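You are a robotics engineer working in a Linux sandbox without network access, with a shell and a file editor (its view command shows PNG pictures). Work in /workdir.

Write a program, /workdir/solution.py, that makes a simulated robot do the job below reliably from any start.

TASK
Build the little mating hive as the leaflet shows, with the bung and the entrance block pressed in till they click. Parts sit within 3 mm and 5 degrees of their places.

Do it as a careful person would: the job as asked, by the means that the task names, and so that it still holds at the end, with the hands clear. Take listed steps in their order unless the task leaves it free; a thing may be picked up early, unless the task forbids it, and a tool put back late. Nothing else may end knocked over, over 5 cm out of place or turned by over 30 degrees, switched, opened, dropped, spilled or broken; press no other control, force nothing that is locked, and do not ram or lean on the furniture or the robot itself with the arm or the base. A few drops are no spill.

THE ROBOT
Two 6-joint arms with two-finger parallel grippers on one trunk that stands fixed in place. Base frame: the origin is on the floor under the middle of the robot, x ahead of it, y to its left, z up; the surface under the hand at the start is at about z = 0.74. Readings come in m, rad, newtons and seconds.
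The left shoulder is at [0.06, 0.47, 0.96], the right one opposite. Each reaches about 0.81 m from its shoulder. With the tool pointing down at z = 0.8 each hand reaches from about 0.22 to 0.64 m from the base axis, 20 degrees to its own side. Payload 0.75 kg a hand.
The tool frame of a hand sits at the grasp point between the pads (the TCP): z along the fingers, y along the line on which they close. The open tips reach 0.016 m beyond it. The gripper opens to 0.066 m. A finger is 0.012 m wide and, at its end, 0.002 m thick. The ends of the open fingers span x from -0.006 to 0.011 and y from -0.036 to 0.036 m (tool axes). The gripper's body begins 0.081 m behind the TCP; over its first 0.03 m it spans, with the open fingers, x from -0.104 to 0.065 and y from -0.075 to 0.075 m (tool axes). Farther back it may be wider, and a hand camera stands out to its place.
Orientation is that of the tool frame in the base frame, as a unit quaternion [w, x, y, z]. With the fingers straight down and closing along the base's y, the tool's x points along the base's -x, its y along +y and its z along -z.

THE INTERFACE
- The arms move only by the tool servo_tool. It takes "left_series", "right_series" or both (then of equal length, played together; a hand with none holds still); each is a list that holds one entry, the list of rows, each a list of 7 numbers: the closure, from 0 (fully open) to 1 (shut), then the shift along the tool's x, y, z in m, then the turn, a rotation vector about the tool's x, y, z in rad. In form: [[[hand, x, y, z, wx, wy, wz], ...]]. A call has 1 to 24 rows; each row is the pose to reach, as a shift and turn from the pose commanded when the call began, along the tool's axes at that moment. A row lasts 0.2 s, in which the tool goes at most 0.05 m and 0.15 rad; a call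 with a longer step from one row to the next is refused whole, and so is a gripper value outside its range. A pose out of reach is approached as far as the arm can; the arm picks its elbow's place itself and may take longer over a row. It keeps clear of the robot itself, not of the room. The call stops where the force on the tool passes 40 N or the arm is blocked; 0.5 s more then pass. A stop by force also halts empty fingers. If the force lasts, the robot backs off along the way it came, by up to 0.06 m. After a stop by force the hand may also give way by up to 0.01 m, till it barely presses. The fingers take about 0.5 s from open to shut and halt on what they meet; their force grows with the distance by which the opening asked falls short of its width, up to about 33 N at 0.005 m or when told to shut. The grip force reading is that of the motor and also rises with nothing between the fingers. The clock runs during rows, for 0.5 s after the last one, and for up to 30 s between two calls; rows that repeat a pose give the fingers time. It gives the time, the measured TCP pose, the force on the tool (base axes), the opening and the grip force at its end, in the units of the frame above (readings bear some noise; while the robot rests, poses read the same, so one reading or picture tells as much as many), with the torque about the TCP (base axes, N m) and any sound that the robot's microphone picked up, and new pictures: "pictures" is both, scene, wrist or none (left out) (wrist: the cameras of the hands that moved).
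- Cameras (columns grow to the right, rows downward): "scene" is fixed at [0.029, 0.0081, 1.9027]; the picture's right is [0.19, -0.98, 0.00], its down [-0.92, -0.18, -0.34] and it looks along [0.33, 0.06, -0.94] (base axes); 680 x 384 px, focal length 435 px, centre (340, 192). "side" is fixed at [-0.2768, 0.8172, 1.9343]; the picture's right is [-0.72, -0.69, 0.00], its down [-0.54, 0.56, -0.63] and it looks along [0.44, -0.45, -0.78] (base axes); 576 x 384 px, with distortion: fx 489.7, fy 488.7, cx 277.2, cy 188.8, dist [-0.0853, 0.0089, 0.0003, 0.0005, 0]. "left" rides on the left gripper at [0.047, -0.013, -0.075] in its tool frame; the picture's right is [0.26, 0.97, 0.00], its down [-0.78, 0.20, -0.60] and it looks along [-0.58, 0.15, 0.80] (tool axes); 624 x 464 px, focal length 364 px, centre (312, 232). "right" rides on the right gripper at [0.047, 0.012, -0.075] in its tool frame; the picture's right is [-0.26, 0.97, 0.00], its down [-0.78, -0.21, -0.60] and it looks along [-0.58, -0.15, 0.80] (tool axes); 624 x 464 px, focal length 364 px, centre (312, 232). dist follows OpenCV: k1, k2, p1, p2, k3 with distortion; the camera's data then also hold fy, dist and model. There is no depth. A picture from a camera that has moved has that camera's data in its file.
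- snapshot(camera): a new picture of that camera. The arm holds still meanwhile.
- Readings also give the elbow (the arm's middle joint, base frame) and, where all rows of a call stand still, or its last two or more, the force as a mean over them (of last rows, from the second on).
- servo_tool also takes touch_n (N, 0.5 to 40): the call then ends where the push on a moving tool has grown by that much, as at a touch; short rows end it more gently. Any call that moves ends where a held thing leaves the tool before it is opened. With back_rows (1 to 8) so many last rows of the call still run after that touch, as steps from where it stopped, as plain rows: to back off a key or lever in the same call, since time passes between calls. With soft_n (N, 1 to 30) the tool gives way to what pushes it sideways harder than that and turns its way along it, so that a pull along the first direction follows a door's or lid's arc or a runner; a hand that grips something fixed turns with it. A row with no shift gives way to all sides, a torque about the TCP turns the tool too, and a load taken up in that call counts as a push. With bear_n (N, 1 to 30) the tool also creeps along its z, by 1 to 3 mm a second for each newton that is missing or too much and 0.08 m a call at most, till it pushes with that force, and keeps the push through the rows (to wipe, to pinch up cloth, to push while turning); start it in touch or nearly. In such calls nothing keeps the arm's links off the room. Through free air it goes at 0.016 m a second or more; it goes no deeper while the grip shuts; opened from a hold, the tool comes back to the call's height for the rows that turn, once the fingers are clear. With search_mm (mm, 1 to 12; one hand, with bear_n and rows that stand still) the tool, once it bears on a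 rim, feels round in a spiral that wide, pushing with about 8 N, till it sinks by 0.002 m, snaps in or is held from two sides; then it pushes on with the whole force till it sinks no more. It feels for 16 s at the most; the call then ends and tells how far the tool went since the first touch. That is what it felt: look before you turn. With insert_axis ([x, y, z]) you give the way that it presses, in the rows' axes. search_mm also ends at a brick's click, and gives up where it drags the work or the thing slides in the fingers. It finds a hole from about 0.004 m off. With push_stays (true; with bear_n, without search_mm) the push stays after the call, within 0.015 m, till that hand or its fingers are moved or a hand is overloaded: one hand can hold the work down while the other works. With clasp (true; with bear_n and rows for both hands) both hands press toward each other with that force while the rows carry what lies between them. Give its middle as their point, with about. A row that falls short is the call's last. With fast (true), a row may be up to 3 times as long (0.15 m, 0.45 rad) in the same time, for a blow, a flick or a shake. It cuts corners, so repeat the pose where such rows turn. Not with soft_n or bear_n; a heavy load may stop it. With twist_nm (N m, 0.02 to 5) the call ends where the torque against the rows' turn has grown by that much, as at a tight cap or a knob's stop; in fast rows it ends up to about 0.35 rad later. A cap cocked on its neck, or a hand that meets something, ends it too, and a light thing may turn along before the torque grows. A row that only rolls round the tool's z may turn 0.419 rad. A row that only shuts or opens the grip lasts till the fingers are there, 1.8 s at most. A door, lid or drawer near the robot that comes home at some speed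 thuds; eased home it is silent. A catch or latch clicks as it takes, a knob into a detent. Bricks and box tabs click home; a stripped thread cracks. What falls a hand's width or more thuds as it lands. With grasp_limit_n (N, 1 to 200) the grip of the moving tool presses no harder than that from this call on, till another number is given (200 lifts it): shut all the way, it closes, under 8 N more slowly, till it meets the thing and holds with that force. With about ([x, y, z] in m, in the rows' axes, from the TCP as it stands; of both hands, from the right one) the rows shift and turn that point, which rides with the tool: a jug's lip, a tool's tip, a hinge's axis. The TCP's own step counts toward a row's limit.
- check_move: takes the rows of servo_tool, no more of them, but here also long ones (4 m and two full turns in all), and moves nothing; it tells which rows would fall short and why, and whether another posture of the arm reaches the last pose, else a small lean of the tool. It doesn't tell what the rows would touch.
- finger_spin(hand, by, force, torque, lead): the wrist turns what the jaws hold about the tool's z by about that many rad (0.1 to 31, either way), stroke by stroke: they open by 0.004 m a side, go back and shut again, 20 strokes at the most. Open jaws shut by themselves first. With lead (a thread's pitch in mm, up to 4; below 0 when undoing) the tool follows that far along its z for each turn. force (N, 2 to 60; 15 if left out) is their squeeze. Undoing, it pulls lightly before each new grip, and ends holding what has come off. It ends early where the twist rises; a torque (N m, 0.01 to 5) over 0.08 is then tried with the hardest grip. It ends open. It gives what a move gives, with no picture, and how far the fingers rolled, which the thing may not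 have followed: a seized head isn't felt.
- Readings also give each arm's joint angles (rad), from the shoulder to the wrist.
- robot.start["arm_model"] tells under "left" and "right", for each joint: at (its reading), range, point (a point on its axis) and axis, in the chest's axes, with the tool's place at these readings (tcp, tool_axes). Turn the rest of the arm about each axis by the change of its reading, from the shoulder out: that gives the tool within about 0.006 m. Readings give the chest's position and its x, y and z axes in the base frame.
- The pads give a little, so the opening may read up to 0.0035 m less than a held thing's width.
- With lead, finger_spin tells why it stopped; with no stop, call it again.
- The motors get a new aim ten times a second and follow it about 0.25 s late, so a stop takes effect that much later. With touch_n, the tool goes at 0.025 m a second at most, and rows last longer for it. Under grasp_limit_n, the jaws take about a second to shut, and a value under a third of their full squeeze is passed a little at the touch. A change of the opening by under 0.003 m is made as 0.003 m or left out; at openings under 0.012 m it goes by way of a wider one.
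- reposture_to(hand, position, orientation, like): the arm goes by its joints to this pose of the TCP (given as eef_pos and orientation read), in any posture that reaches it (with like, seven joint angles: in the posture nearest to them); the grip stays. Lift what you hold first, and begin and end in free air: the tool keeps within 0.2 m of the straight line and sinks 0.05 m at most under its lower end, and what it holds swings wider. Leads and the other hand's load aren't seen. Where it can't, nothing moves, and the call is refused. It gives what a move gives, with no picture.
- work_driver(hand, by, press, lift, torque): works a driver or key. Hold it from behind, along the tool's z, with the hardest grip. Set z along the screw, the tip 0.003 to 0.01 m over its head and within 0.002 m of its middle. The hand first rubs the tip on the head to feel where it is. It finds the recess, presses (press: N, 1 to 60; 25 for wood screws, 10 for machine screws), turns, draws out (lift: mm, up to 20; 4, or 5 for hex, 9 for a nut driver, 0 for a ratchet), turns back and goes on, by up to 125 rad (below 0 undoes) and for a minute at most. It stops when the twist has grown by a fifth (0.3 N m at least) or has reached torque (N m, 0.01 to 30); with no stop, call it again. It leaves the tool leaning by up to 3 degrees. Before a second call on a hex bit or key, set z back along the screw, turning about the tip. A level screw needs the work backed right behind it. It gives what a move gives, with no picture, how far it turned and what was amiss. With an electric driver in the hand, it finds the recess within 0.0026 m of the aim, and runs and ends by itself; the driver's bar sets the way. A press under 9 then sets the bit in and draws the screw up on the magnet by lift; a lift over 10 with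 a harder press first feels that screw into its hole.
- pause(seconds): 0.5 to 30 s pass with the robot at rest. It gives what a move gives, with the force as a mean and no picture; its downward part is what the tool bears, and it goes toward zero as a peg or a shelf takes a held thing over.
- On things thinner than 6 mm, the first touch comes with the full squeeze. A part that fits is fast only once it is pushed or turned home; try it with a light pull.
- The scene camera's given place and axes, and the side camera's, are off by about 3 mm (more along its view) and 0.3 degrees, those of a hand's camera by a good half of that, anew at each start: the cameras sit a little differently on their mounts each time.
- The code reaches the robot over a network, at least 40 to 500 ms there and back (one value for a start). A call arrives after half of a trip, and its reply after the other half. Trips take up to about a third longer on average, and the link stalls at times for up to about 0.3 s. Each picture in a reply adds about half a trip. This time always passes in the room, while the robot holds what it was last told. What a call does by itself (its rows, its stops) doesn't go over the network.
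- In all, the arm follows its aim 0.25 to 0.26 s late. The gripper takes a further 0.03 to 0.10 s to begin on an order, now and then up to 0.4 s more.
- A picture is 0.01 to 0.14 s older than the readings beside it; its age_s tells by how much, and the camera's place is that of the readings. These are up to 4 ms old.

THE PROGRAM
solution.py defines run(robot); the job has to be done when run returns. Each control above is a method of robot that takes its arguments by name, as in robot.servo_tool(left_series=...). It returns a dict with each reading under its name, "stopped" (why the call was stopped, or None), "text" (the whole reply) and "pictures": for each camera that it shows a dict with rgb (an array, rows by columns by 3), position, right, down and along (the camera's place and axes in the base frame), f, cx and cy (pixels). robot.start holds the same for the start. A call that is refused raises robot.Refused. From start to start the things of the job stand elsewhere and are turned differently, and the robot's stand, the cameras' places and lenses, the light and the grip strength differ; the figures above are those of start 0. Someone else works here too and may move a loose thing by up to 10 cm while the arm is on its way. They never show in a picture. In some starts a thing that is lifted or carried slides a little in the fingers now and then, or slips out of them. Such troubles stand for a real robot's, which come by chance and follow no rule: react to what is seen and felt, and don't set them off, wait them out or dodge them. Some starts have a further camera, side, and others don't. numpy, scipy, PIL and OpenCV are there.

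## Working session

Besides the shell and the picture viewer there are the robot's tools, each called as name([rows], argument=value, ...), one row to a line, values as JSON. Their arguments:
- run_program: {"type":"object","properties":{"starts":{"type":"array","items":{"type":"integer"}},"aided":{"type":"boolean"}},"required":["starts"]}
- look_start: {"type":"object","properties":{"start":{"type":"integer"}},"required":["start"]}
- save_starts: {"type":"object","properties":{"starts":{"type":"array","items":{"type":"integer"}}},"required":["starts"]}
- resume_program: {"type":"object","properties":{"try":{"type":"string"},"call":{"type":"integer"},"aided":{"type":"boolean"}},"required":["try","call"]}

Start 0 reads:
time: 0.0
left_eef_pos: [0.3671, 0.2006, 1.0042]
left_orientation: [-0.004, 0.0, 1.0, 0.004]
left_ft_force: [-0.7, 0.1, 0.4]
left_wrist_torque: [0.03, 0.05, -0.03]
left_width: 0.066
left_finger_force: 0.0
left_joint angles: [0.721, 0.185, 0.0, 1.52, -0.002, 1.45, 0.719]
left_elbow: [0.146, 0.3951, 1.2441]
right_eef_pos: [0.325, -0.14, 1.0398]
right_orientation: [-0.003, -0.001, 1.0, -0.005]
right_ft_force: [-0.3, -0.3, -0.2]
right_wrist_torque: [0.03, -0.02, -0.01]
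right_width: 0.066
right_finger_force: 0.0
right_joint angles: [0.894, 0.229, 0.0, 1.34, 0.002, 1.585, 0.89]
right_elbow: [0.1392, -0.3719, 1.239]
chest position: [-0.0, -0.0001, 0.9601]
chest axes: [[1.0, -0.0002, 0.0], [0.0002, 1.0, 0.0], [0.0, 0.0, 1.0]]
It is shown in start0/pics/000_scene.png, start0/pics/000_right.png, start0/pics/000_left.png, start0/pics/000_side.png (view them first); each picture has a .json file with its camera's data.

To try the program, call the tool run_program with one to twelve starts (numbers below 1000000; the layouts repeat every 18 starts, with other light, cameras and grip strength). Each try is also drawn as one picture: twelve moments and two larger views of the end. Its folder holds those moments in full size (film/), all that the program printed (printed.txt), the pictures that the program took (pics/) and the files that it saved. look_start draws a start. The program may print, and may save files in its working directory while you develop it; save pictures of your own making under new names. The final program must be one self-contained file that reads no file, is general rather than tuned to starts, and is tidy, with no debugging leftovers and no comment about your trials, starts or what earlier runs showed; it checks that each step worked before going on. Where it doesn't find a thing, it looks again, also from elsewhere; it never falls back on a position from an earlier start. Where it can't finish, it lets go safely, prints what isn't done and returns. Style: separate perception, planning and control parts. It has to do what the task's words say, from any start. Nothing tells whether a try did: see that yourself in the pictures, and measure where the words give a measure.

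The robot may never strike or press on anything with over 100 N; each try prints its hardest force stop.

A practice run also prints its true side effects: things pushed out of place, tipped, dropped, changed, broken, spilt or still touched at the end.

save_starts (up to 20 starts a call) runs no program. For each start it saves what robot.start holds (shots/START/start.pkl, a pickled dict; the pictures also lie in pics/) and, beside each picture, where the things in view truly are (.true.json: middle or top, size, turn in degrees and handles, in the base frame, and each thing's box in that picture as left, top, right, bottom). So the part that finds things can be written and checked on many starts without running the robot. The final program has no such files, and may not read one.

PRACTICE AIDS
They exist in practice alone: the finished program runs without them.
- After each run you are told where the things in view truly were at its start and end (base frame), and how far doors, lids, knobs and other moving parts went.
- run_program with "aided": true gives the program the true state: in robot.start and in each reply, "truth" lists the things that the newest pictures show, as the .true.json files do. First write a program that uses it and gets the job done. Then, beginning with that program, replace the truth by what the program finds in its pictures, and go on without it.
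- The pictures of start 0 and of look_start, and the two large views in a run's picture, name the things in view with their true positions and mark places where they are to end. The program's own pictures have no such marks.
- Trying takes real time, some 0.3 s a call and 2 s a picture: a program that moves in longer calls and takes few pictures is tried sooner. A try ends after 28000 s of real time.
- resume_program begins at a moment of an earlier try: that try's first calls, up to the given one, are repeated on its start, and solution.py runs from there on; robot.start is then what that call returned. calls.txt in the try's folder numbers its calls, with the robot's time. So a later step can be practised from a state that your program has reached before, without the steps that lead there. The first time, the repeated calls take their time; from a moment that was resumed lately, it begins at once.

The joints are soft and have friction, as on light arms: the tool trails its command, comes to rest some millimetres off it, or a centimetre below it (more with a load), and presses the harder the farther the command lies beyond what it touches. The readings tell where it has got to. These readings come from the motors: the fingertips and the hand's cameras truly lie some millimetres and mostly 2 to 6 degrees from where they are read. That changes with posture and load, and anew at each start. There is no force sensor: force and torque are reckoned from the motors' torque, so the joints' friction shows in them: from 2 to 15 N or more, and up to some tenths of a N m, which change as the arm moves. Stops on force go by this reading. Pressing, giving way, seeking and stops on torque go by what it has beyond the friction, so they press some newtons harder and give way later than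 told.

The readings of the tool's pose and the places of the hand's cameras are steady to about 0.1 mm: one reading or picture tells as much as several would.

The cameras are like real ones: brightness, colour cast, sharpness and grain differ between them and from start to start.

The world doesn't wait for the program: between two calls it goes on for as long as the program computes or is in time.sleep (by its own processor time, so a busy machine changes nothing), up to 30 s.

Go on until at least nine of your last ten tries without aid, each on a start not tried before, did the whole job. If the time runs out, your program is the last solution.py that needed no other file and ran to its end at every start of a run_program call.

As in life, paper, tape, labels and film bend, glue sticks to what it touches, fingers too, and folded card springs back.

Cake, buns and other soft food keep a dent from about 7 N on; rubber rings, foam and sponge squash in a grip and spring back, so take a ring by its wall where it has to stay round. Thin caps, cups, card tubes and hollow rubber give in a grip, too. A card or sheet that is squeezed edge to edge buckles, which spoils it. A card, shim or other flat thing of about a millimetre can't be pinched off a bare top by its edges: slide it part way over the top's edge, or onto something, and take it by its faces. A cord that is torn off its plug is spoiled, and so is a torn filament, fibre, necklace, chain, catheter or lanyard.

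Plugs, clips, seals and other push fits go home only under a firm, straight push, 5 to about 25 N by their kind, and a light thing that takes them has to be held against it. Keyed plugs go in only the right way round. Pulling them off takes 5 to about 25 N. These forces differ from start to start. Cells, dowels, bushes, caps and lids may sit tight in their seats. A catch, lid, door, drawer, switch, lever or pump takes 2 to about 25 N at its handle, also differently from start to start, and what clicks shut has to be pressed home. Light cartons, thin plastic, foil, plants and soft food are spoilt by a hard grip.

```bash
cd /workdir; ls -laR . | head -50; cat start0/pics/*.json; nproc; free -g; python3 -V; pip list 2>/dev/null
```

```text
.:
total 16
drwxr-xr-x  4 agent agent 4096 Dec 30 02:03 .
drwxr-xr-x 22 root  root  4096 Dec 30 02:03 ..
drwxr-xr-x  2 agent agent 4096 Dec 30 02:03 pics
drwxr-xr-x  3 agent agent 4096 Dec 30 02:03 start0

./pics:
total 8
drwxr-xr-x 2 agent agent 4096 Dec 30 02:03 .
drwxr-xr-x 4 agent agent 4096 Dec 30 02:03 ..

./start0:
total 12
drwxr-xr-x 3 agent agent 4096 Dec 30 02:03 .
drwxr-xr-x 4 agent agent 4096 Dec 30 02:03 ..
drwxr-xr-x 2 agent agent 4096 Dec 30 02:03 pics

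./start0/pics:
total 1556
drwxr-xr-x 2 agent agent   4096 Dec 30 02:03 .
drwxr-xr-x 3 agent agent   4096 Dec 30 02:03 ..
-rw-r--r-- 1 agent agent    196 Jan  1  1970 000_left.json
-rw-r--r-- 1 agent agent 364774 Jan  1  1970 000_left.png
-rw-r--r-- 1 agent agent    200 Jan  1  1970 000_right.json
-rw-r--r-- 1 agent agent 392464 Jan  1  1970 000_right.png
-rw-r--r-- 1 agent agent    196 Jan  1  1970 000_scene.json
-rw-r--r-- 1 agent agent 446648 Jan  1  1970 000_scene.png
-rw-r--r-- 1 agent agent    275 Jan  1  1970 000_side.json
-rw-r--r-- 1 agent agent 352809 Jan  1  1970 000_side.png
{"position": [0.3214, 0.1872, 1.0797], "right": [-0.2559, 0.9666, 0.0118], "down": [0.781, 0.1995, 0.5919], "along": [0.5697, 0.1607, -0.806], "f": 363.7, "cx": 312.0, "cy": 232.0, "age_s": 0.113}{"position": [0.2782, -0.1266, 1.1156], "right": [0.2526, 0.9675, -0.0096], "down": [0.7813, -0.1982, 0.592], "along": [0.5708, -0.1571, -0.8059], "f": 363.7, "cx": 312.0, "cy": 232.0, "age_s": 0.114}{"position": [0.029, 0.0081, 1.9027], "right": [0.1876, -0.9822, 0.0], "down": [-0.924, -0.1765, -0.3391], "along": [0.3331, 0.0636, -0.9407], "f": 435.2, "cx": 340.0, "cy": 192.0, "age_s": 0.122}{"position": [-0.2768, 0.8172, 1.9343], "right": [-0.7212, -0.6927, 0.0], "down": [-0.5379, 0.5601, -0.63], "along": [0.4364, -0.4544, -0.7766], "f": 489.7, "cx": 277.2, "cy": 188.8, "fy": 488.7, "dist": [-0.0853, 0.0089, 0.0003, 0.0005, 0], "model": "radial", "age_s": 0.13}2
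               total        used        free      shared  buff/cache   available
Mem:               3           0           3           0           0           3
Swap:              0           0           0
Python 3.13.15
```

View /workdir/start0/pics/000_scene.png

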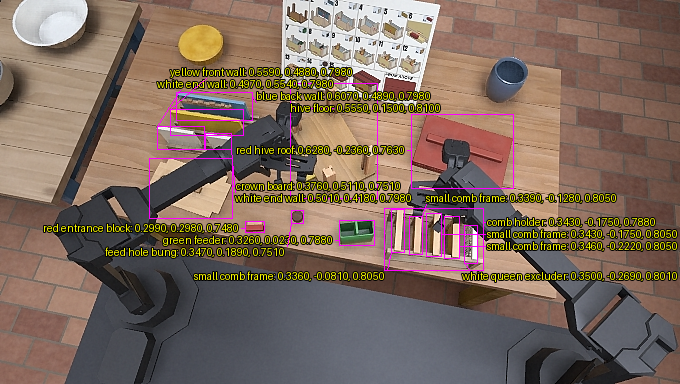

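View /workdir/start0/pics/000_right.png

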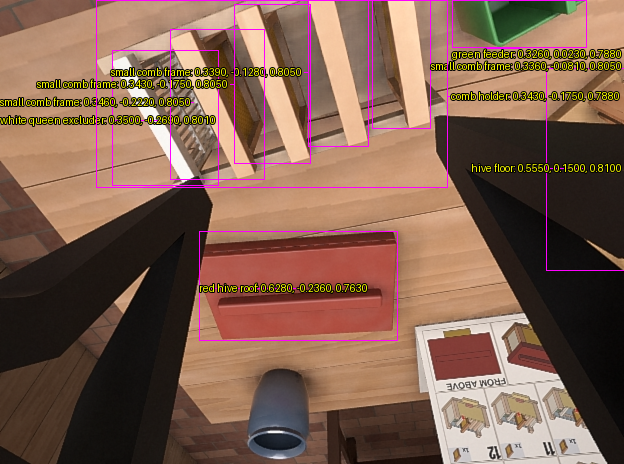

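View /workdir/start0/pics/000_left.png

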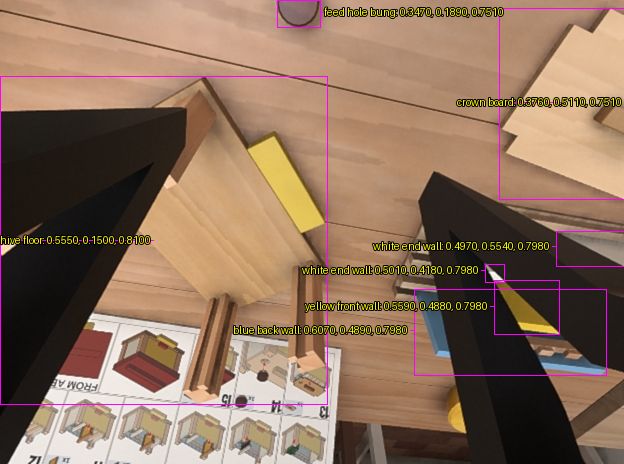

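View /workdir/start0/pics/000_side.png

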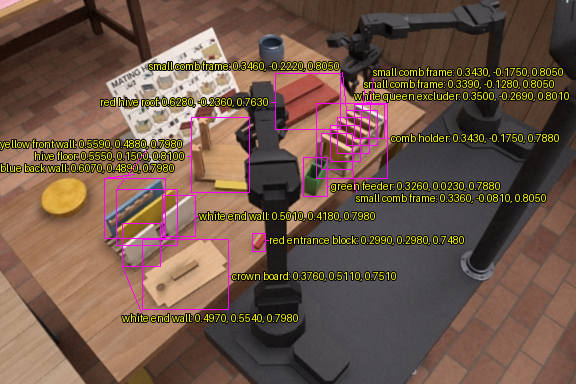

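save_starts(starts=[0,1,2,3,4,5,6,7,8,9,10,11,12,13,14,15,16,17])

```text
shots/0: start.pkl, pics/000_scene.true.json, pics/000_right.true.json, pics/000_left.true.json, pics/000_side.true.json
shots/1: start.pkl, pics/000_scene.true.json, pics/000_right.true.json, pics/000_left.true.json, pics/000_side.true.json
shots/2: start.pkl, pics/000_scene.true.json, pics/000_right.true.json, pics/000_left.true.json, pics/000_side.true.json
shots/3: start.pkl, pics/000_scene.true.json, pics/000_right.true.json, pics/000_left.true.json, pics/000_side.true.json
shots/4: start.pkl, pics/000_scene.true.json, pics/000_right.true.json, pics/000_left.true.json, pics/000_side.true.json
shots/5: start.pkl, pics/000_scene.true.json, pics/000_right.true.json, pics/000_left.true.json, pics/000_side.true.json
shots/6: start.pkl, pics/000_scene.true.json, pics/000_right.true.json, pics/000_left.true.json, pics/000_side.true.json
shots/7: start.pkl, pics/000_scene.true.json, pics/000_right.true.json, pics/000_left.true.json, pics/000_side.true.json
shots/8: start.pkl, pics/000_scene.true.json, pics/000_right.true.json, pics/000_left.true.json, pics/000_side.true.json
shots/9: start.pkl, pics/000_scene.true.json, pics/000_right.true.json, pics/000_left.true.json, pics/000_side.true.json
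shots/10: start.pkl, pics/000_scene.true.json, pics/000_right.true.json, pics/000_left.true.json, pics/000_side.true.json
shots/11: start.pkl, pics/000_scene.true.json, pics/000_right.true.json, pics/000_left.true.json, pics/000_side.true.json
shots/12: start.pkl, pics/000_scene.true.json, pics/000_right.true.json, pics/000_left.true.json, pics/000_side.true.json
shots/13: start.pkl, pics/000_scene.true.json, pics/000_right.true.json, pics/000_left.true.json, pics/000_side.true.json
shots/14: start.pkl, pics/000_scene.true.json, pics/000_right.true.json, pics/000_left.true.json, pics/000_side.true.json
shots/15: start.pkl, pics/000_scene.true.json, pics/000_right.true.json, pics/000_left.true.json, pics/000_side.true.json
shots/16: start.pkl, pics/000_scene.true.json, pics/000_right.true.json, pics/000_left.true.json, pics/000_side.true.json
shots/17: start.pkl, pics/000_scene.true.json, pics/000_right.true.json, pics/000_left.true.json, pics/000_side.true.json
```

```bash
cd /workdir; ls -la shots/0 shots/0/pics; cat shots/0/pics/000_scene.true.json; python3 -c "
import pickle,pprint
s=pickle.load(open('shots/0/start.pkl','rb'))
for k,v in s.items():
    if k=='pictures':
        for c,p in v.items(): print(c,{a:(b if a!='rgb' else b.shape) for a,b in p.items()})
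    else: print(k); pprint.pprint(v,width=200)
import numpy,scipy,cv2,PIL; print(numpy.__version__,scipy.__version__,cv2.__version__,PIL.__version__)
"; python3 -c "
import pkgutil; print([m.name for m in pkgutil.iter_modules() if 'site-packages' in str(m.module_finder)])"; which gcc g++ cc
```

```text
shots/0:
total 3128
drwxr-xr-x  3 agent agent    4096 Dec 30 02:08 .
drwxr-xr-x 20 agent agent    4096 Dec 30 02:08 ..
drwxr-xr-x  2 agent agent    4096 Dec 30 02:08 pics
-rw-r--r--  1 agent agent 3189306 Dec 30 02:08 start.pkl

shots/0/pics:
total 1544
drwxr-xr-x 2 agent agent   4096 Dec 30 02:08 .
drwxr-xr-x 3 agent agent   4096 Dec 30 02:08 ..
-rw-r--r-- 1 agent agent    196 Jan  1  1970 000_left.json
-rw-r--r-- 1 agent agent 367657 Jan  1  1970 000_left.png
-rw-r--r-- 1 agent agent   2555 Jan  1  1970 000_left.true.json
-rw-r--r-- 1 agent agent    200 Jan  1  1970 000_right.json
-rw-r--r-- 1 agent agent 394397 Jan  1  1970 000_right.png
-rw-r--r-- 1 agent agent   2606 Jan  1  1970 000_right.true.json
-rw-r--r-- 1 agent agent    196 Jan  1  1970 000_scene.json
-rw-r--r-- 1 agent agent 434155 Jan  1  1970 000_scene.png
-rw-r--r-- 1 agent agent   2822 Jan  1  1970 000_scene.true.json
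-rw-r--r-- 1 agent agent    275 Jan  1  1970 000_side.json
-rw-r--r-- 1 agent agent 338610 Jan  1  1970 000_side.png
-rw-r--r-- 1 agent agent   2794 Jan  1  1970 000_side.true.json
{"time_s": 0.0, "things": [{"name": "hive floor", "centre": [0.555, 0.15, 0.81], "size": [0.25, 0.186, 0.14], "yaw": -141.0, "tilt": 0, "foot_top_z": [0.74, 0.88], "box": [290, 83, 377, 198]}, {"name": "blue back wall", "centre": [0.607, 0.489, 0.798], "size": [0.196, 0.017, 0.1], "yaw": -89.0, "tilt": 0, "foot_top_z": [0.748, 0.848], "box": [176, 92, 252, 120]}, {"name": "white end wall", "centre": [0.497, 0.554, 0.798], "size": [0.102, 0.009, 0.1], "yaw": -89.0, "tilt": 0, "foot_top_z": [0.748, 0.848], "box": [157, 126, 204, 149]}, {"name": "white end wall", "centre": [0.501, 0.418, 0.798], "size": [0.102, 0.009, 0.1], "yaw": -89.0, "tilt": 0, "foot_top_z": [0.748, 0.848], "box": [205, 133, 231, 149]}, {"name": "yellow front wall", "centre": [0.559, 0.488, 0.798], "size": [0.196, 0.1, 0.017], "yaw": -89.0, "tilt": 90, "foot_top_z": [0.748, 0.848], "box": [170, 109, 243, 135]}, {"name": "green feeder", "centre": [0.326, 0.023, 0.788], "size": [0.04, 0.088, 0.096], "yaw": 17.0, "tilt": 0, "foot_top_z": [0.74, 0.836], "box": [339, 220, 374, 245]}, {"name": "white queen excluder", "centre": [0.35, -0.269, 0.801], "size": [0.012, 0.108, 0.097], "yaw": -86.0, "tilt": 0, "foot_top_z": [0.753, 0.85], "box": [464, 225, 477, 263]}, {"name": "small comb frame", "centre": [0.336, -0.081, 0.805], "size": [0.016, 0.108, 0.09], "yaw": -86.0, "tilt": 0, "foot_top_z": [0.76, 0.85], "box": [391, 209, 404, 252]}, {"name": "small comb frame", "centre": [0.339, -0.128, 0.805], "size": [0.016, 0.108, 0.09], "yaw": -86.0, "tilt": 0, "foot_top_z": [0.76, 0.85], "box": [409, 216, 422, 254]}, {"name": "small comb frame",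 "centre": [0.343, -0.175, 0.805], "size": [0.016, 0.108, 0.09], "yaw": -86.0, "tilt": 0, "foot_top_z": [0.76, 0.85], "box": [426, 213, 441, 256]}, {"name": "small comb frame", "centre": [0.346, -0.222, 0.805], "size": [0.016, 0.108, 0.09], "yaw": -86.0, "tilt": 0, "foot_top_z": [0.76, 0.85], "box": [444, 216, 459, 258]}, {"name": "crown board", "centre": [0.376, 0.511, 0.751], "size": [0.222, 0.128, 0.022], "yaw": 82.0, "tilt": 0, "foot_top_z": [0.74, 0.762], "box": [149, 158, 232, 218]}, {"name": "red hive roof", "centre": [0.628, -0.236, 0.763], "size": [0.257, 0.163, 0.046], "yaw": -98.0, "tilt": 0, "foot_top_z": [0.74, 0.786], "box": [411, 114, 513, 188]}, {"name": "red entrance block", "centre": [0.299, 0.298, 0.748], "size": [0.048, 0.016, 0.025], "yaw": -77.0, "tilt": 90, "foot_top_z": [0.74, 0.756], "box": [245, 221, 264, 232]}, {"name": "feed hole bung", "centre": [0.347, 0.189, 0.751], "size": [0.032, 0.031, 0.022], "yaw": -40.0, "tilt": 0, "foot_top_z": [0.74, 0.761], "box": [291, 210, 303, 223]}, {"name": "comb holder", "centre": [0.343, -0.175, 0.788], "size": [0.236, 0.116, 0.096], "yaw": -86.0, "tilt": 0, "foot_top_z": [0.74, 0.836], "box": [384, 208, 483, 270]}]}stopped
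None
text
('time: 0.0\n'
 'left_eef_pos: [0.3671, 0.2006, 1.0042]\n'
 'left_orientation: [-0.004, 0.0, 1.0, 0.004]\n'
 'left_ft_force: [-0.7, 0.1, 0.4]\n'
 'left_wrist_torque: [0.03, 0.05, -0.03]\n'
 'left_width: 0.066\n'
 'left_finger_force: 0.0\n'
 'left_joint angles: [0.721, 0.185, 0.0, 1.52, -0.002, 1.45, 0.719]\n'
 'left_elbow: [0.146, 0.3951, 1.2441]\n'
 'right_eef_pos: [0.325, -0.14, 1.0398]\n'
 'right_orientation: [-0.003, -0.001, 1.0, -0.005]\n'
 'right_ft_force: [-0.3, -0.3, -0.2]\n'
 'right_wrist_torque: [0.03, -0.02, -0.01]\n'
 'right_width: 0.066\n'
 'right_finger_force: 0.0\n'
 'right_joint angles: [0.894, 0.229, 0.0, 1.34, 0.002, 1.585, 0.89]\n'
 'right_elbow: [0.1392, -0.3719, 1.239]\n'
 'chest position: [-0.0, -0.0001, 0.9601]\n'
 'chest axes: [[1.0, -0.0002, 0.0], [0.0002, 1.0, 0.0], [0.0, 0.0, 1.0]]')
time
0.0
left_eef_pos
[0.3671, 0.2006, 1.0042]
left_orientation
[-0.004, 0.0, 1.0, 0.004]
left_ft_force
[-0.7, 0.1, 0.4]
left_wrist_torque
[0.03, 0.05, -0.03]
left_width
0.066
left_finger_force
0.0
left_joint angles
[0.721, 0.185, 0.0, 1.52, -0.002, 1.45, 0.719]
left_elbow
[0.146, 0.3951, 1.2441]
right_eef_pos
[0.325, -0.14, 1.0398]
right_orientation
[-0.003, -0.001, 1.0, -0.005]
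right_ft_force
[-0.3, -0.3, -0.2]
right_wrist_torque
[0.03, -0.02, -0.01]
right_width
0.066
right_finger_force
0.0
right_joint angles
[0.894, 0.229, 0.0, 1.34, 0.002, 1.585, 0.89]
right_elbow
[0.1392, -0.3719, 1.239]
chest position
[-0.0, -0.0001, 0.9601]
chest axes
[[1.0, -0.0002, 0.0], [0.0002, 1.0, 0.0], [0.0, 0.0, 1.0]]
scene {'position': array([0.029 , 0.0081, 1.9027]), 'right': array([ 0.1876, -0.9822,  0.    ]), 'down': array([-0.924 , -0.1765, -0.3391]), 'along': array([ 0.3331,  0.0636, -0.9407]), 'f': 435.2, 'cx': 340.0, 'cy': 192.0, 'age_s': 0.122, 'rgb': (384, 680, 3)}
right {'position': array([ 0.2782, -0.1266,  1.1156]), 'right': array([ 0.2526,  0.9675, -0.0096]), 'down': array([ 0.7813, -0.1982,  0.592 ]), 'along': array([ 0.5708, -0.1571, -0.8059]), 'f': 363.7, 'cx': 312.0, 'cy': 232.0, 'age_s': 0.114, 'rgb': (464, 624, 3)}
left {'position': array([0.3214, 0.1872, 1.0797]), 'right': array([-0.2559,  0.9666,  0.0118]), 'down': array([0.781 , 0.1995, 0.5919]), 'along': array([ 0.5697,  0.1607, -0.806 ]), 'f': 363.7, 'cx': 312.0, 'cy': 232.0, 'age_s': 0.113, 'rgb': (464, 624, 3)}
side {'position': array([-0.2768,  0.8172,  1.9343]), 'right': array([-0.7212, -0.6927,  0.    ]), 'down': array([-0.5379,  0.5601, -0.63  ]), 'along': array([ 0.4364, -0.4544, -0.7766]), 'f': 489.7, 'cx': 277.2, 'cy': 188.8, 'fy': 488.7, 'dist': array([-0.0853,  0.0089,  0.0003,  0.0005,  0.    ]), 'model': 'radial', 'age_s': 0.13, 'rgb': (384, 576, 3)}
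arm_model
{'left': {'at': [0.7203, 0.185, 0.0, 1.52018, -0.00087, 1.44967, 0.71908],
          'axis': [[0.0, 0.0, -1.0], [0.6596, 0.7516, 0.0], [0.0, 0.0, 0.0], [0.6596, 0.7516, 0.0], [-0.7449, 0.6536, 0.1338], [0.6597, 0.7516, 0.0009], [0.0092, -0.0093, 0.9999]],
          'point': [[0.06, 0.47, -0.048], [0.06, 0.47, 0.0], [0.06, 0.47, 0.0], [0.1455, 0.395, 0.2839], [0.2944, 0.2643, 0.2572], [0.3689, 0.1989, 0.2438], [0.368, 0.1999, 0.139]],
          'range': [[-3.05433, 3.05433], [-1.81514, 1.22173], [0.0, 0.0], [0.03491, 3.10669], [-3.05433, 3.05433], [-1.8326, 2.19911], [-3.05433, 3.05433]],
          'slides': [False, False, False, False, False, False, False],
          'tcp': [0.3672, 0.2008, 0.0441],
          'tool_axes': [[-1.0, 0.0004, 0.0084], [0.0005, 1.0, 0.0093], [-0.0084, 0.0093, -0.9999]]},
 'right': {'at': [0.89361, 0.22777, 0.0, 1.34076, 0.0014, 1.58476, 0.89012],
           'axis': [[0.0, 0.0, 1.0], [-0.7794, 0.6266, 0.0], [0.0, 0.0, 0.0], [-0.7794, 0.6266, 0.0], [0.6266, 0.7794, 0.0022], [-0.7794, 0.6266, 0.0013], [-0.0084, -0.0083, -0.9999]],
           'point': [[0.06, -0.47, -0.0481], [0.06, -0.47, 0.0], [0.06, -0.47, 0.0], [0.1388, -0.372, 0.2788], [0.2641, -0.2161, 0.2792], [0.3268, -0.1382, 0.2795], [0.3259, -0.139, 0.1747]],
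           'range': [[-3.05433, 3.05433], [-1.81514, 1.22173], [0.0, 0.0], [0.03491, 3.10669], [-3.05433, 3.05433], [-1.8326, 2.19911], [-3.05433, 3.05433]],
           'slides': [False, False, False, False, False, False, False],
           'tcp': [0.3252, -0.1398, 0.0797],
           'tool_axes': [[-1.0, -0.0027, 0.0076], [-0.0027, 1.0, -0.0083], [-0.0076, -0.0083, -0.9999]]}}
2.3.5 1.16.1 4.12.0 12.3.0
['OpenGL', 'PIL', 'absl', 'etils', 'fsspec', 'glfw', 'importlib_resources', 'mujoco', 'numpy', 'scipy', 'typing_extensions', 'zipp']which: no gcc in (/usr/local/sbin:/usr/local/bin:/usr/sbin:/usr/bin:/sbin:/bin)
which: no g++ in (/usr/local/sbin:/usr/local/bin:/usr/sbin:/usr/bin:/sbin:/bin)
which: no cc in (/usr/local/sbin:/usr/local/bin:/usr/sbin:/usr/bin:/sbin:/bin)
```

```bash
cd /workdir; mkdir -p dev view; cat > dev/truth.py <<'E'
import json,glob
def truth(s):
    T={}
    for f in sorted(glob.glob(f'/workdir/shots/{s}/pics/*.true.json')):
        for t in json.load(open(f))['things']:
            T[(t['name'],tuple(t['centre']))]=t
    return list(T.values())
if __name__=='__main__':
    import sys
    for s in range(18):
        print('---',s)
        for t in sorted(truth(s),key=lambda t:t['name']):
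            print('  %-22s'%t['name'],t['centre'],t['size'],t['yaw'],t['tilt'],t['foot_top_z'],{k:v for k,v in t.items() if k not in('name','centre','size','yaw','tilt','foot_top_z','box')} or '')
E
python3 dev/truth.py | head -110
python3 -c "
from PIL import Image
for k in range(3):
    im=Image.new('RGB',(680*2,384*3))
    for i in range(6):
        im.paste(Image.open(f'shots/{k*6+i}/pics/000_scene.png'),((i%2)*680,(i//2)*384))
    im.save(f'view/scenes{k}.png')
"
```

```text
--- 0
  blue back wall         [0.607, 0.489, 0.798] [0.196, 0.017, 0.1] -89.0 0 [0.748, 0.848] 
  comb holder            [0.343, -0.175, 0.788] [0.236, 0.116, 0.096] -86.0 0 [0.74, 0.836] 
  crown board            [0.376, 0.511, 0.751] [0.222, 0.128, 0.022] 82.0 0 [0.74, 0.762] 
  feed hole bung         [0.347, 0.189, 0.751] [0.032, 0.031, 0.022] -40.0 0 [0.74, 0.761] 
  green feeder           [0.326, 0.023, 0.788] [0.04, 0.088, 0.096] 17.0 0 [0.74, 0.836] 
  hive floor             [0.555, 0.15, 0.81] [0.25, 0.186, 0.14] -141.0 0 [0.74, 0.88] 
  red entrance block     [0.299, 0.298, 0.748] [0.048, 0.016, 0.025] -77.0 90 [0.74, 0.756] 
  red hive roof          [0.628, -0.236, 0.763] [0.257, 0.163, 0.046] -98.0 0 [0.74, 0.786] 
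  small comb frame       [0.336, -0.081, 0.805] [0.016, 0.108, 0.09] -86.0 0 [0.76, 0.85] 
  small comb frame       [0.339, -0.128, 0.805] [0.016, 0.108, 0.09] -86.0 0 [0.76, 0.85] 
  small comb frame       [0.343, -0.175, 0.805] [0.016, 0.108, 0.09] -86.0 0 [0.76, 0.85] 
  small comb frame       [0.346, -0.222, 0.805] [0.016, 0.108, 0.09] -86.0 0 [0.76, 0.85] 
  white end wall         [0.497, 0.554, 0.798] [0.102, 0.009, 0.1] -89.0 0 [0.748, 0.848] 
  white end wall         [0.501, 0.418, 0.798] [0.102, 0.009, 0.1] -89.0 0 [0.748, 0.848] 
  white queen excluder   [0.35, -0.269, 0.801] [0.012, 0.108, 0.097] -86.0 0 [0.753, 0.85] 
  yellow front wall      [0.559, 0.488, 0.798] [0.196, 0.1, 0.017] -89.0 90 [0.748, 0.848] 
--- 1
  blue back wall         [0.591, 0.481, 0.798] [0.196, 0.017, 0.1] -84.0 0 [0.748, 0.848] 
  comb holder            [0.262, -0.216, 0.788] [0.236, 0.116, 0.096] -96.0 0 [0.74, 0.836] 
  crown board            [0.306, 0.462, 0.751] [0.222, 0.128, 0.022] -74.0 0 [0.74, 0.762] 
  feed hole bung         [0.296, 0.255, 0.751] [0.032, 0.031, 0.022] 28.0 0 [0.74, 0.761] 
  green feeder           [0.29, 0.137, 0.788] [0.04, 0.088, 0.096] -26.0 0 [0.74, 0.836] 
  hive floor             [0.479, 0.13, 0.81] [0.25, 0.186, 0.14] -115.0 0 [0.74, 0.88] 
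  red entrance block     [0.219, 0.242, 0.748] [0.048, 0.016, 0.025] -69.0 90 [0.74, 0.756] 
  red hive roof          [0.494, -0.193, 0.763] [0.257, 0.163, 0.046] 177.0 0 [0.74, 0.786] 
  small comb frame       [0.272, -0.122, 0.805] [0.016, 0.108, 0.09] -96.0 0 [0.76, 0.85] 
  small comb frame       [0.267, -0.169, 0.805] [0.016, 0.108, 0.09] -96.0 0 [0.76, 0.85] 
  small comb frame       [0.262, -0.216, 0.805] [0.016, 0.108, 0.09] -96.0 0 [0.76, 0.85] 
  small comb frame       [0.257, -0.263, 0.805] [0.016, 0.108, 0.09] -96.0 0 [0.76, 0.85] 
  white end wall         [0.476, 0.537, 0.798] [0.102, 0.009, 0.1] -84.0 0 [0.748, 0.848] 
  white end wall         [0.491, 0.402, 0.798] [0.102, 0.009, 0.1] -84.0 0 [0.748, 0.848] 
  white queen excluder   [0.252, -0.309, 0.801] [0.012, 0.108, 0.097] -96.0 0 [0.753, 0.85] 
  yellow front wall      [0.543, 0.476, 0.798] [0.196, 0.1, 0.017] -84.0 90 [0.748, 0.848] 
--- 2
  blue back wall         [0.621, 0.446, 0.798] [0.196, 0.017, 0.1] -83.0 0 [0.748, 0.848] 
  comb holder            [0.352, -0.177, 0.788] [0.236, 0.116, 0.096] -94.0 0 [0.74, 0.836] 
  crown board            [0.389, 0.488, 0.751] [0.222, 0.128, 0.022] -89.0 0 [0.74, 0.762] 
  feed hole bung         [0.512, 0.271, 0.751] [0.032, 0.031, 0.022] -98.0 0 [0.74, 0.761] 
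  green feeder           [0.357, 0.05, 0.788] [0.04, 0.088, 0.096] 7.0 0 [0.74, 0.836] 
  hive floor             [0.571, 0.094, 0.81] [0.25, 0.186, 0.14] -100.0 0 [0.74, 0.88] 
  red entrance block     [0.416, 0.308, 0.748] [0.048, 0.016, 0.025] -90.0 90 [0.74, 0.756] 
  red hive roof          [0.594, -0.253, 0.763] [0.257, 0.163, 0.046] 76.0 0 [0.74, 0.786] 
  small comb frame       [0.358, -0.083, 0.805] [0.016, 0.108, 0.09] -94.0 0 [0.76, 0.85] 
  small comb frame       [0.355, -0.13, 0.805] [0.016, 0.108, 0.09] -94.0 0 [0.76, 0.85] 
  small comb frame       [0.352, -0.177, 0.805] [0.016, 0.108, 0.09] -94.0 0 [0.76, 0.85] 
  small comb frame       [0.349, -0.224, 0.805] [0.016, 0.108, 0.09] -94.0 0 [0.76, 0.85] 
  white end wall         [0.505, 0.5, 0.798] [0.102, 0.009, 0.1] -83.0 0 [0.748, 0.848] 
  white end wall         [0.523, 0.365, 0.798] [0.102, 0.009, 0.1] -83.0 0 [0.748, 0.848] 
  white queen excluder   [0.346, -0.271, 0.801] [0.012, 0.108, 0.097] -94.0 0 [0.753, 0.85] 
  yellow front wall      [0.574, 0.44, 0.798] [0.196, 0.1, 0.017] -83.0 90 [0.748, 0.848] 
--- 3
  blue back wall         [0.667, 0.486, 0.798] [0.196, 0.017, 0.1] -95.0 0 [0.748, 0.848] 
  comb holder            [0.386, -0.139, 0.788] [0.236, 0.116, 0.096] -96.0 0 [0.74, 0.836] 
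  crown board            [0.381, 0.481, 0.751] [0.222, 0.128, 0.022] -109.0 0 [0.74, 0.762] 
  feed hole bung         [0.385, 0.296, 0.751] [0.032, 0.031, 0.022] 75.0 0 [0.74, 0.761] 
  green feeder           [0.359, 0.157, 0.788] [0.04, 0.088, 0.096] 62.0 0 [0.74, 0.836] 
  hive floor             [0.539, 0.174, 0.81] [0.25, 0.186, 0.14] -94.0 0 [0.74, 0.88] 
  red entrance block     [0.301, 0.237, 0.748] [0.048, 0.016, 0.025] -78.0 90 [0.74, 0.756] 
  red hive roof          [0.603, -0.111, 0.763] [0.257, 0.163, 0.046] 92.0 0 [0.74, 0.786] 
  small comb frame       [0.396, -0.046, 0.805] [0.016, 0.108, 0.09] -96.0 0 [0.76, 0.85] 
  small comb frame       [0.391, -0.092, 0.805] [0.016, 0.108, 0.09] -96.0 0 [0.76, 0.85] 
  small comb frame       [0.386, -0.139, 0.805] [0.016, 0.108, 0.09] -96.0 0 [0.76, 0.85] 
  small comb frame       [0.381, -0.186, 0.805] [0.016, 0.108, 0.09] -96.0 0 [0.76, 0.85] 
  white end wall         [0.566, 0.563, 0.798] [0.102, 0.009, 0.1] -95.0 0 [0.748, 0.848] 
  white end wall         [0.553, 0.428, 0.798] [0.102, 0.009, 0.1] -95.0 0 [0.748, 0.848] 
  white queen excluder   [0.376, -0.232, 0.801] [0.012, 0.108, 0.097] -96.0 0 [0.753, 0.85] 
  yellow front wall      [0.619, 0.49, 0.798] [0.196, 0.1, 0.017] -95.0 90 [0.748, 0.848] 
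--- 4
  blue back wall         [0.706, 0.491, 0.798] [0.196, 0.017, 0.1] -80.0 0 [0.748, 0.848] 
  comb holder            [0.415, -0.181, 0.788] [0.236, 0.116, 0.096] -88.0 0 [0.74, 0.836] 
  crown board            [0.436, 0.517, 0.751] [0.222, 0.128, 0.022] -82.0 0 [0.74, 0.762] 
  feed hole bung         [0.629, 0.305, 0.751] [0.032, 0.031, 0.022] 168.0 0 [0.74, 0.761] 
  green feeder           [0.386, 0.105, 0.788] [0.04, 0.088, 0.096] 132.0 0 [0.74, 0.836] 
  hive floor             [0.612, 0.131, 0.81] [0.25, 0.186, 0.14] -96.0 0 [0.74, 0.88] 
  red entrance block     [0.417, 0.219, 0.748] [0.048, 0.016, 0.025] -101.0 90 [0.74, 0.756] 
  red hive roof          [0.631, -0.173, 0.763] [0.257, 0.163, 0.046] -180.0 0 [0.74, 0.786] 
  small comb frame       [0.412, -0.087, 0.805] [0.016, 0.108, 0.09] -88.0 0 [0.76, 0.85] 
  small comb frame       [0.414, -0.134, 0.805] [0.016, 0.108, 0.09] -88.0 0 [0.76, 0.85] 
  small comb frame       [0.415, -0.181, 0.805] [0.016, 0.108, 0.09] -88.0 0 [0.76, 0.85] 
  small comb frame       [0.417, -0.228, 0.805] [0.016, 0.108, 0.09] -88.0 0 [0.76, 0.85] 
  white end wall         [0.588, 0.539, 0.798] [0.102, 0.009, 0.1] -80.0 0 [0.748, 0.848] 
  white end wall         [0.611, 0.405, 0.798] [0.102, 0.009, 0.1] -80.0 0 [0.748, 0.848] 
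  white queen excluder   [0.419, -0.275, 0.801] [0.012, 0.108, 0.097] -88.0 0 [0.753, 0.85] 
  yellow front wall      [0.659, 0.483, 0.798] [0.196, 0.1, 0.017] -80.0 90 [0.748, 0.848] 
--- 5
  blue back wall         [0.691, 0.353, 0.798] [0.196, 0.017, 0.1] -96.0 0 [0.748, 0.848] 
  comb holder            [0.397, -0.322, 0.788] [0.236, 0.116, 0.096] -88.0 0 [0.74, 0.836] 
  crown board            [0.414, 0.328, 0.751] [0.222, 0.128, 0.022] 74.0 0 [0.74, 0.762] 
  feed hole bung         [0.323, 0.006, 0.751] [0.032, 0.031, 0.022] 77.0 0 [0.74, 0.761] 
  green feeder           [0.353, -0.067, 0.788] [0.04, 0.088, 0.096] -70.0 0 [0.74, 0.836] 
  hive floor             [0.56, 0.027, 0.81] [0.25, 0.186, 0.14] -105.0 0 [0.74, 0.88] 
  red entrance block     [0.368, 0.121, 0.748] [0.048, 0.016, 0.025] -66.0 90 [0.74, 0.756] 
  red hive roof          [0.648, -0.336, 0.763] [0.257, 0.163, 0.046] -4.0 0 [0.74, 0.786] 
  small comb frame       [0.395, -0.228, 0.805] [0.016, 0.108, 0.09] -88.0 0 [0.76, 0.85] 
  small comb frame       [0.396, -0.275, 0.805] [0.016, 0.108, 0.09] -88.0 0 [0.76, 0.85] 
  small comb frame       [0.397, -0.322, 0.805] [0.016, 0.108, 0.09] -88.0 0 [0.76, 0.85] 
  small comb frame       [0.399, -0.369, 0.805] [0.016, 0.108, 0.09] -88.0 0 [0.76, 0.85] 
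  white end wall         [0.59, 0.431, 0.798] [0.102, 0.009, 0.1] -96.0 0 [0.748, 0.848] 
  white end wall         [0.577, 0.296, 0.798] [0.102, 0.009, 0.1] -96.0 0 [0.748, 0.848] 
  white queen excluder   [0.4, -0.416, 0.801] [0.012, 0.108, 0.097] -88.0 0 [0.753, 0.85] 
  yellow front wall      [0.644, 0.357, 0.798] [0.196, 0.1, 0.017] -96.0 90 [0.748, 0.848] 
--- 6
  blue back wall         [0.628, 0.427, 0.798] [0.196, 0.017, 0.1] -93.0 0 [0.748, 0.848] 
  comb holder            [0.369, -0.247, 0.788] [0.236, 0.116, 0.096] -97.0 0 [0.74, 0.836] 
  crown board            [0.365, 0.463, 0.751] [0.222, 0.128, 0.022] -102.0 0 [0.74, 0.762] 
  feed hole bung         [0.362, 0.178, 0.751] [0.032, 0.031, 0.022] 124.0 0 [0.74, 0.761] 
  green feeder           [0.354, -0.011, 0.788] [0.04, 0.088, 0.096] 65.0 0 [0.74, 0.836] 
  hive floor             [0.58, 0.114, 0.81] [0.25, 0.186, 0.14] 5.0 0 [0.74, 0.88] 
  red entrance block     [0.379, 0.105, 0.748] [0.048, 0.016, 0.025] -102.0 90 [0.74, 0.756] Traceback (most recent call last):
  File "/workdir/dev/truth.py", line 13, in <module>
    print('  %-22s'%t['name'],t['centre'],t['size'],t['yaw'],t['tilt'],t['foot_top_z'],{k:v for k,v in t.items() if k not in('name','centre','size','yaw','tilt','foot_top_z','box')} or '')
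    ~~~~~^^^^^^^^^^^^^^^^^^^^^^^^^^^^^^^^^^^^^^^^^^^^^^^^^^^^^^^^^^^^^^^^^^^^^^^^^^^^^^^^^^^^^^^^^^^^^^^^^^^^^^^^^^^^^^^^^^^^^^^^^^^^^^^^^^^^^^^^^^^^^^^^^^^^^^^^^^^^^^^^^^^^^^^^^^^^^^^^^^^
BrokenPipeError: [Errno 32] Broken pipe
```

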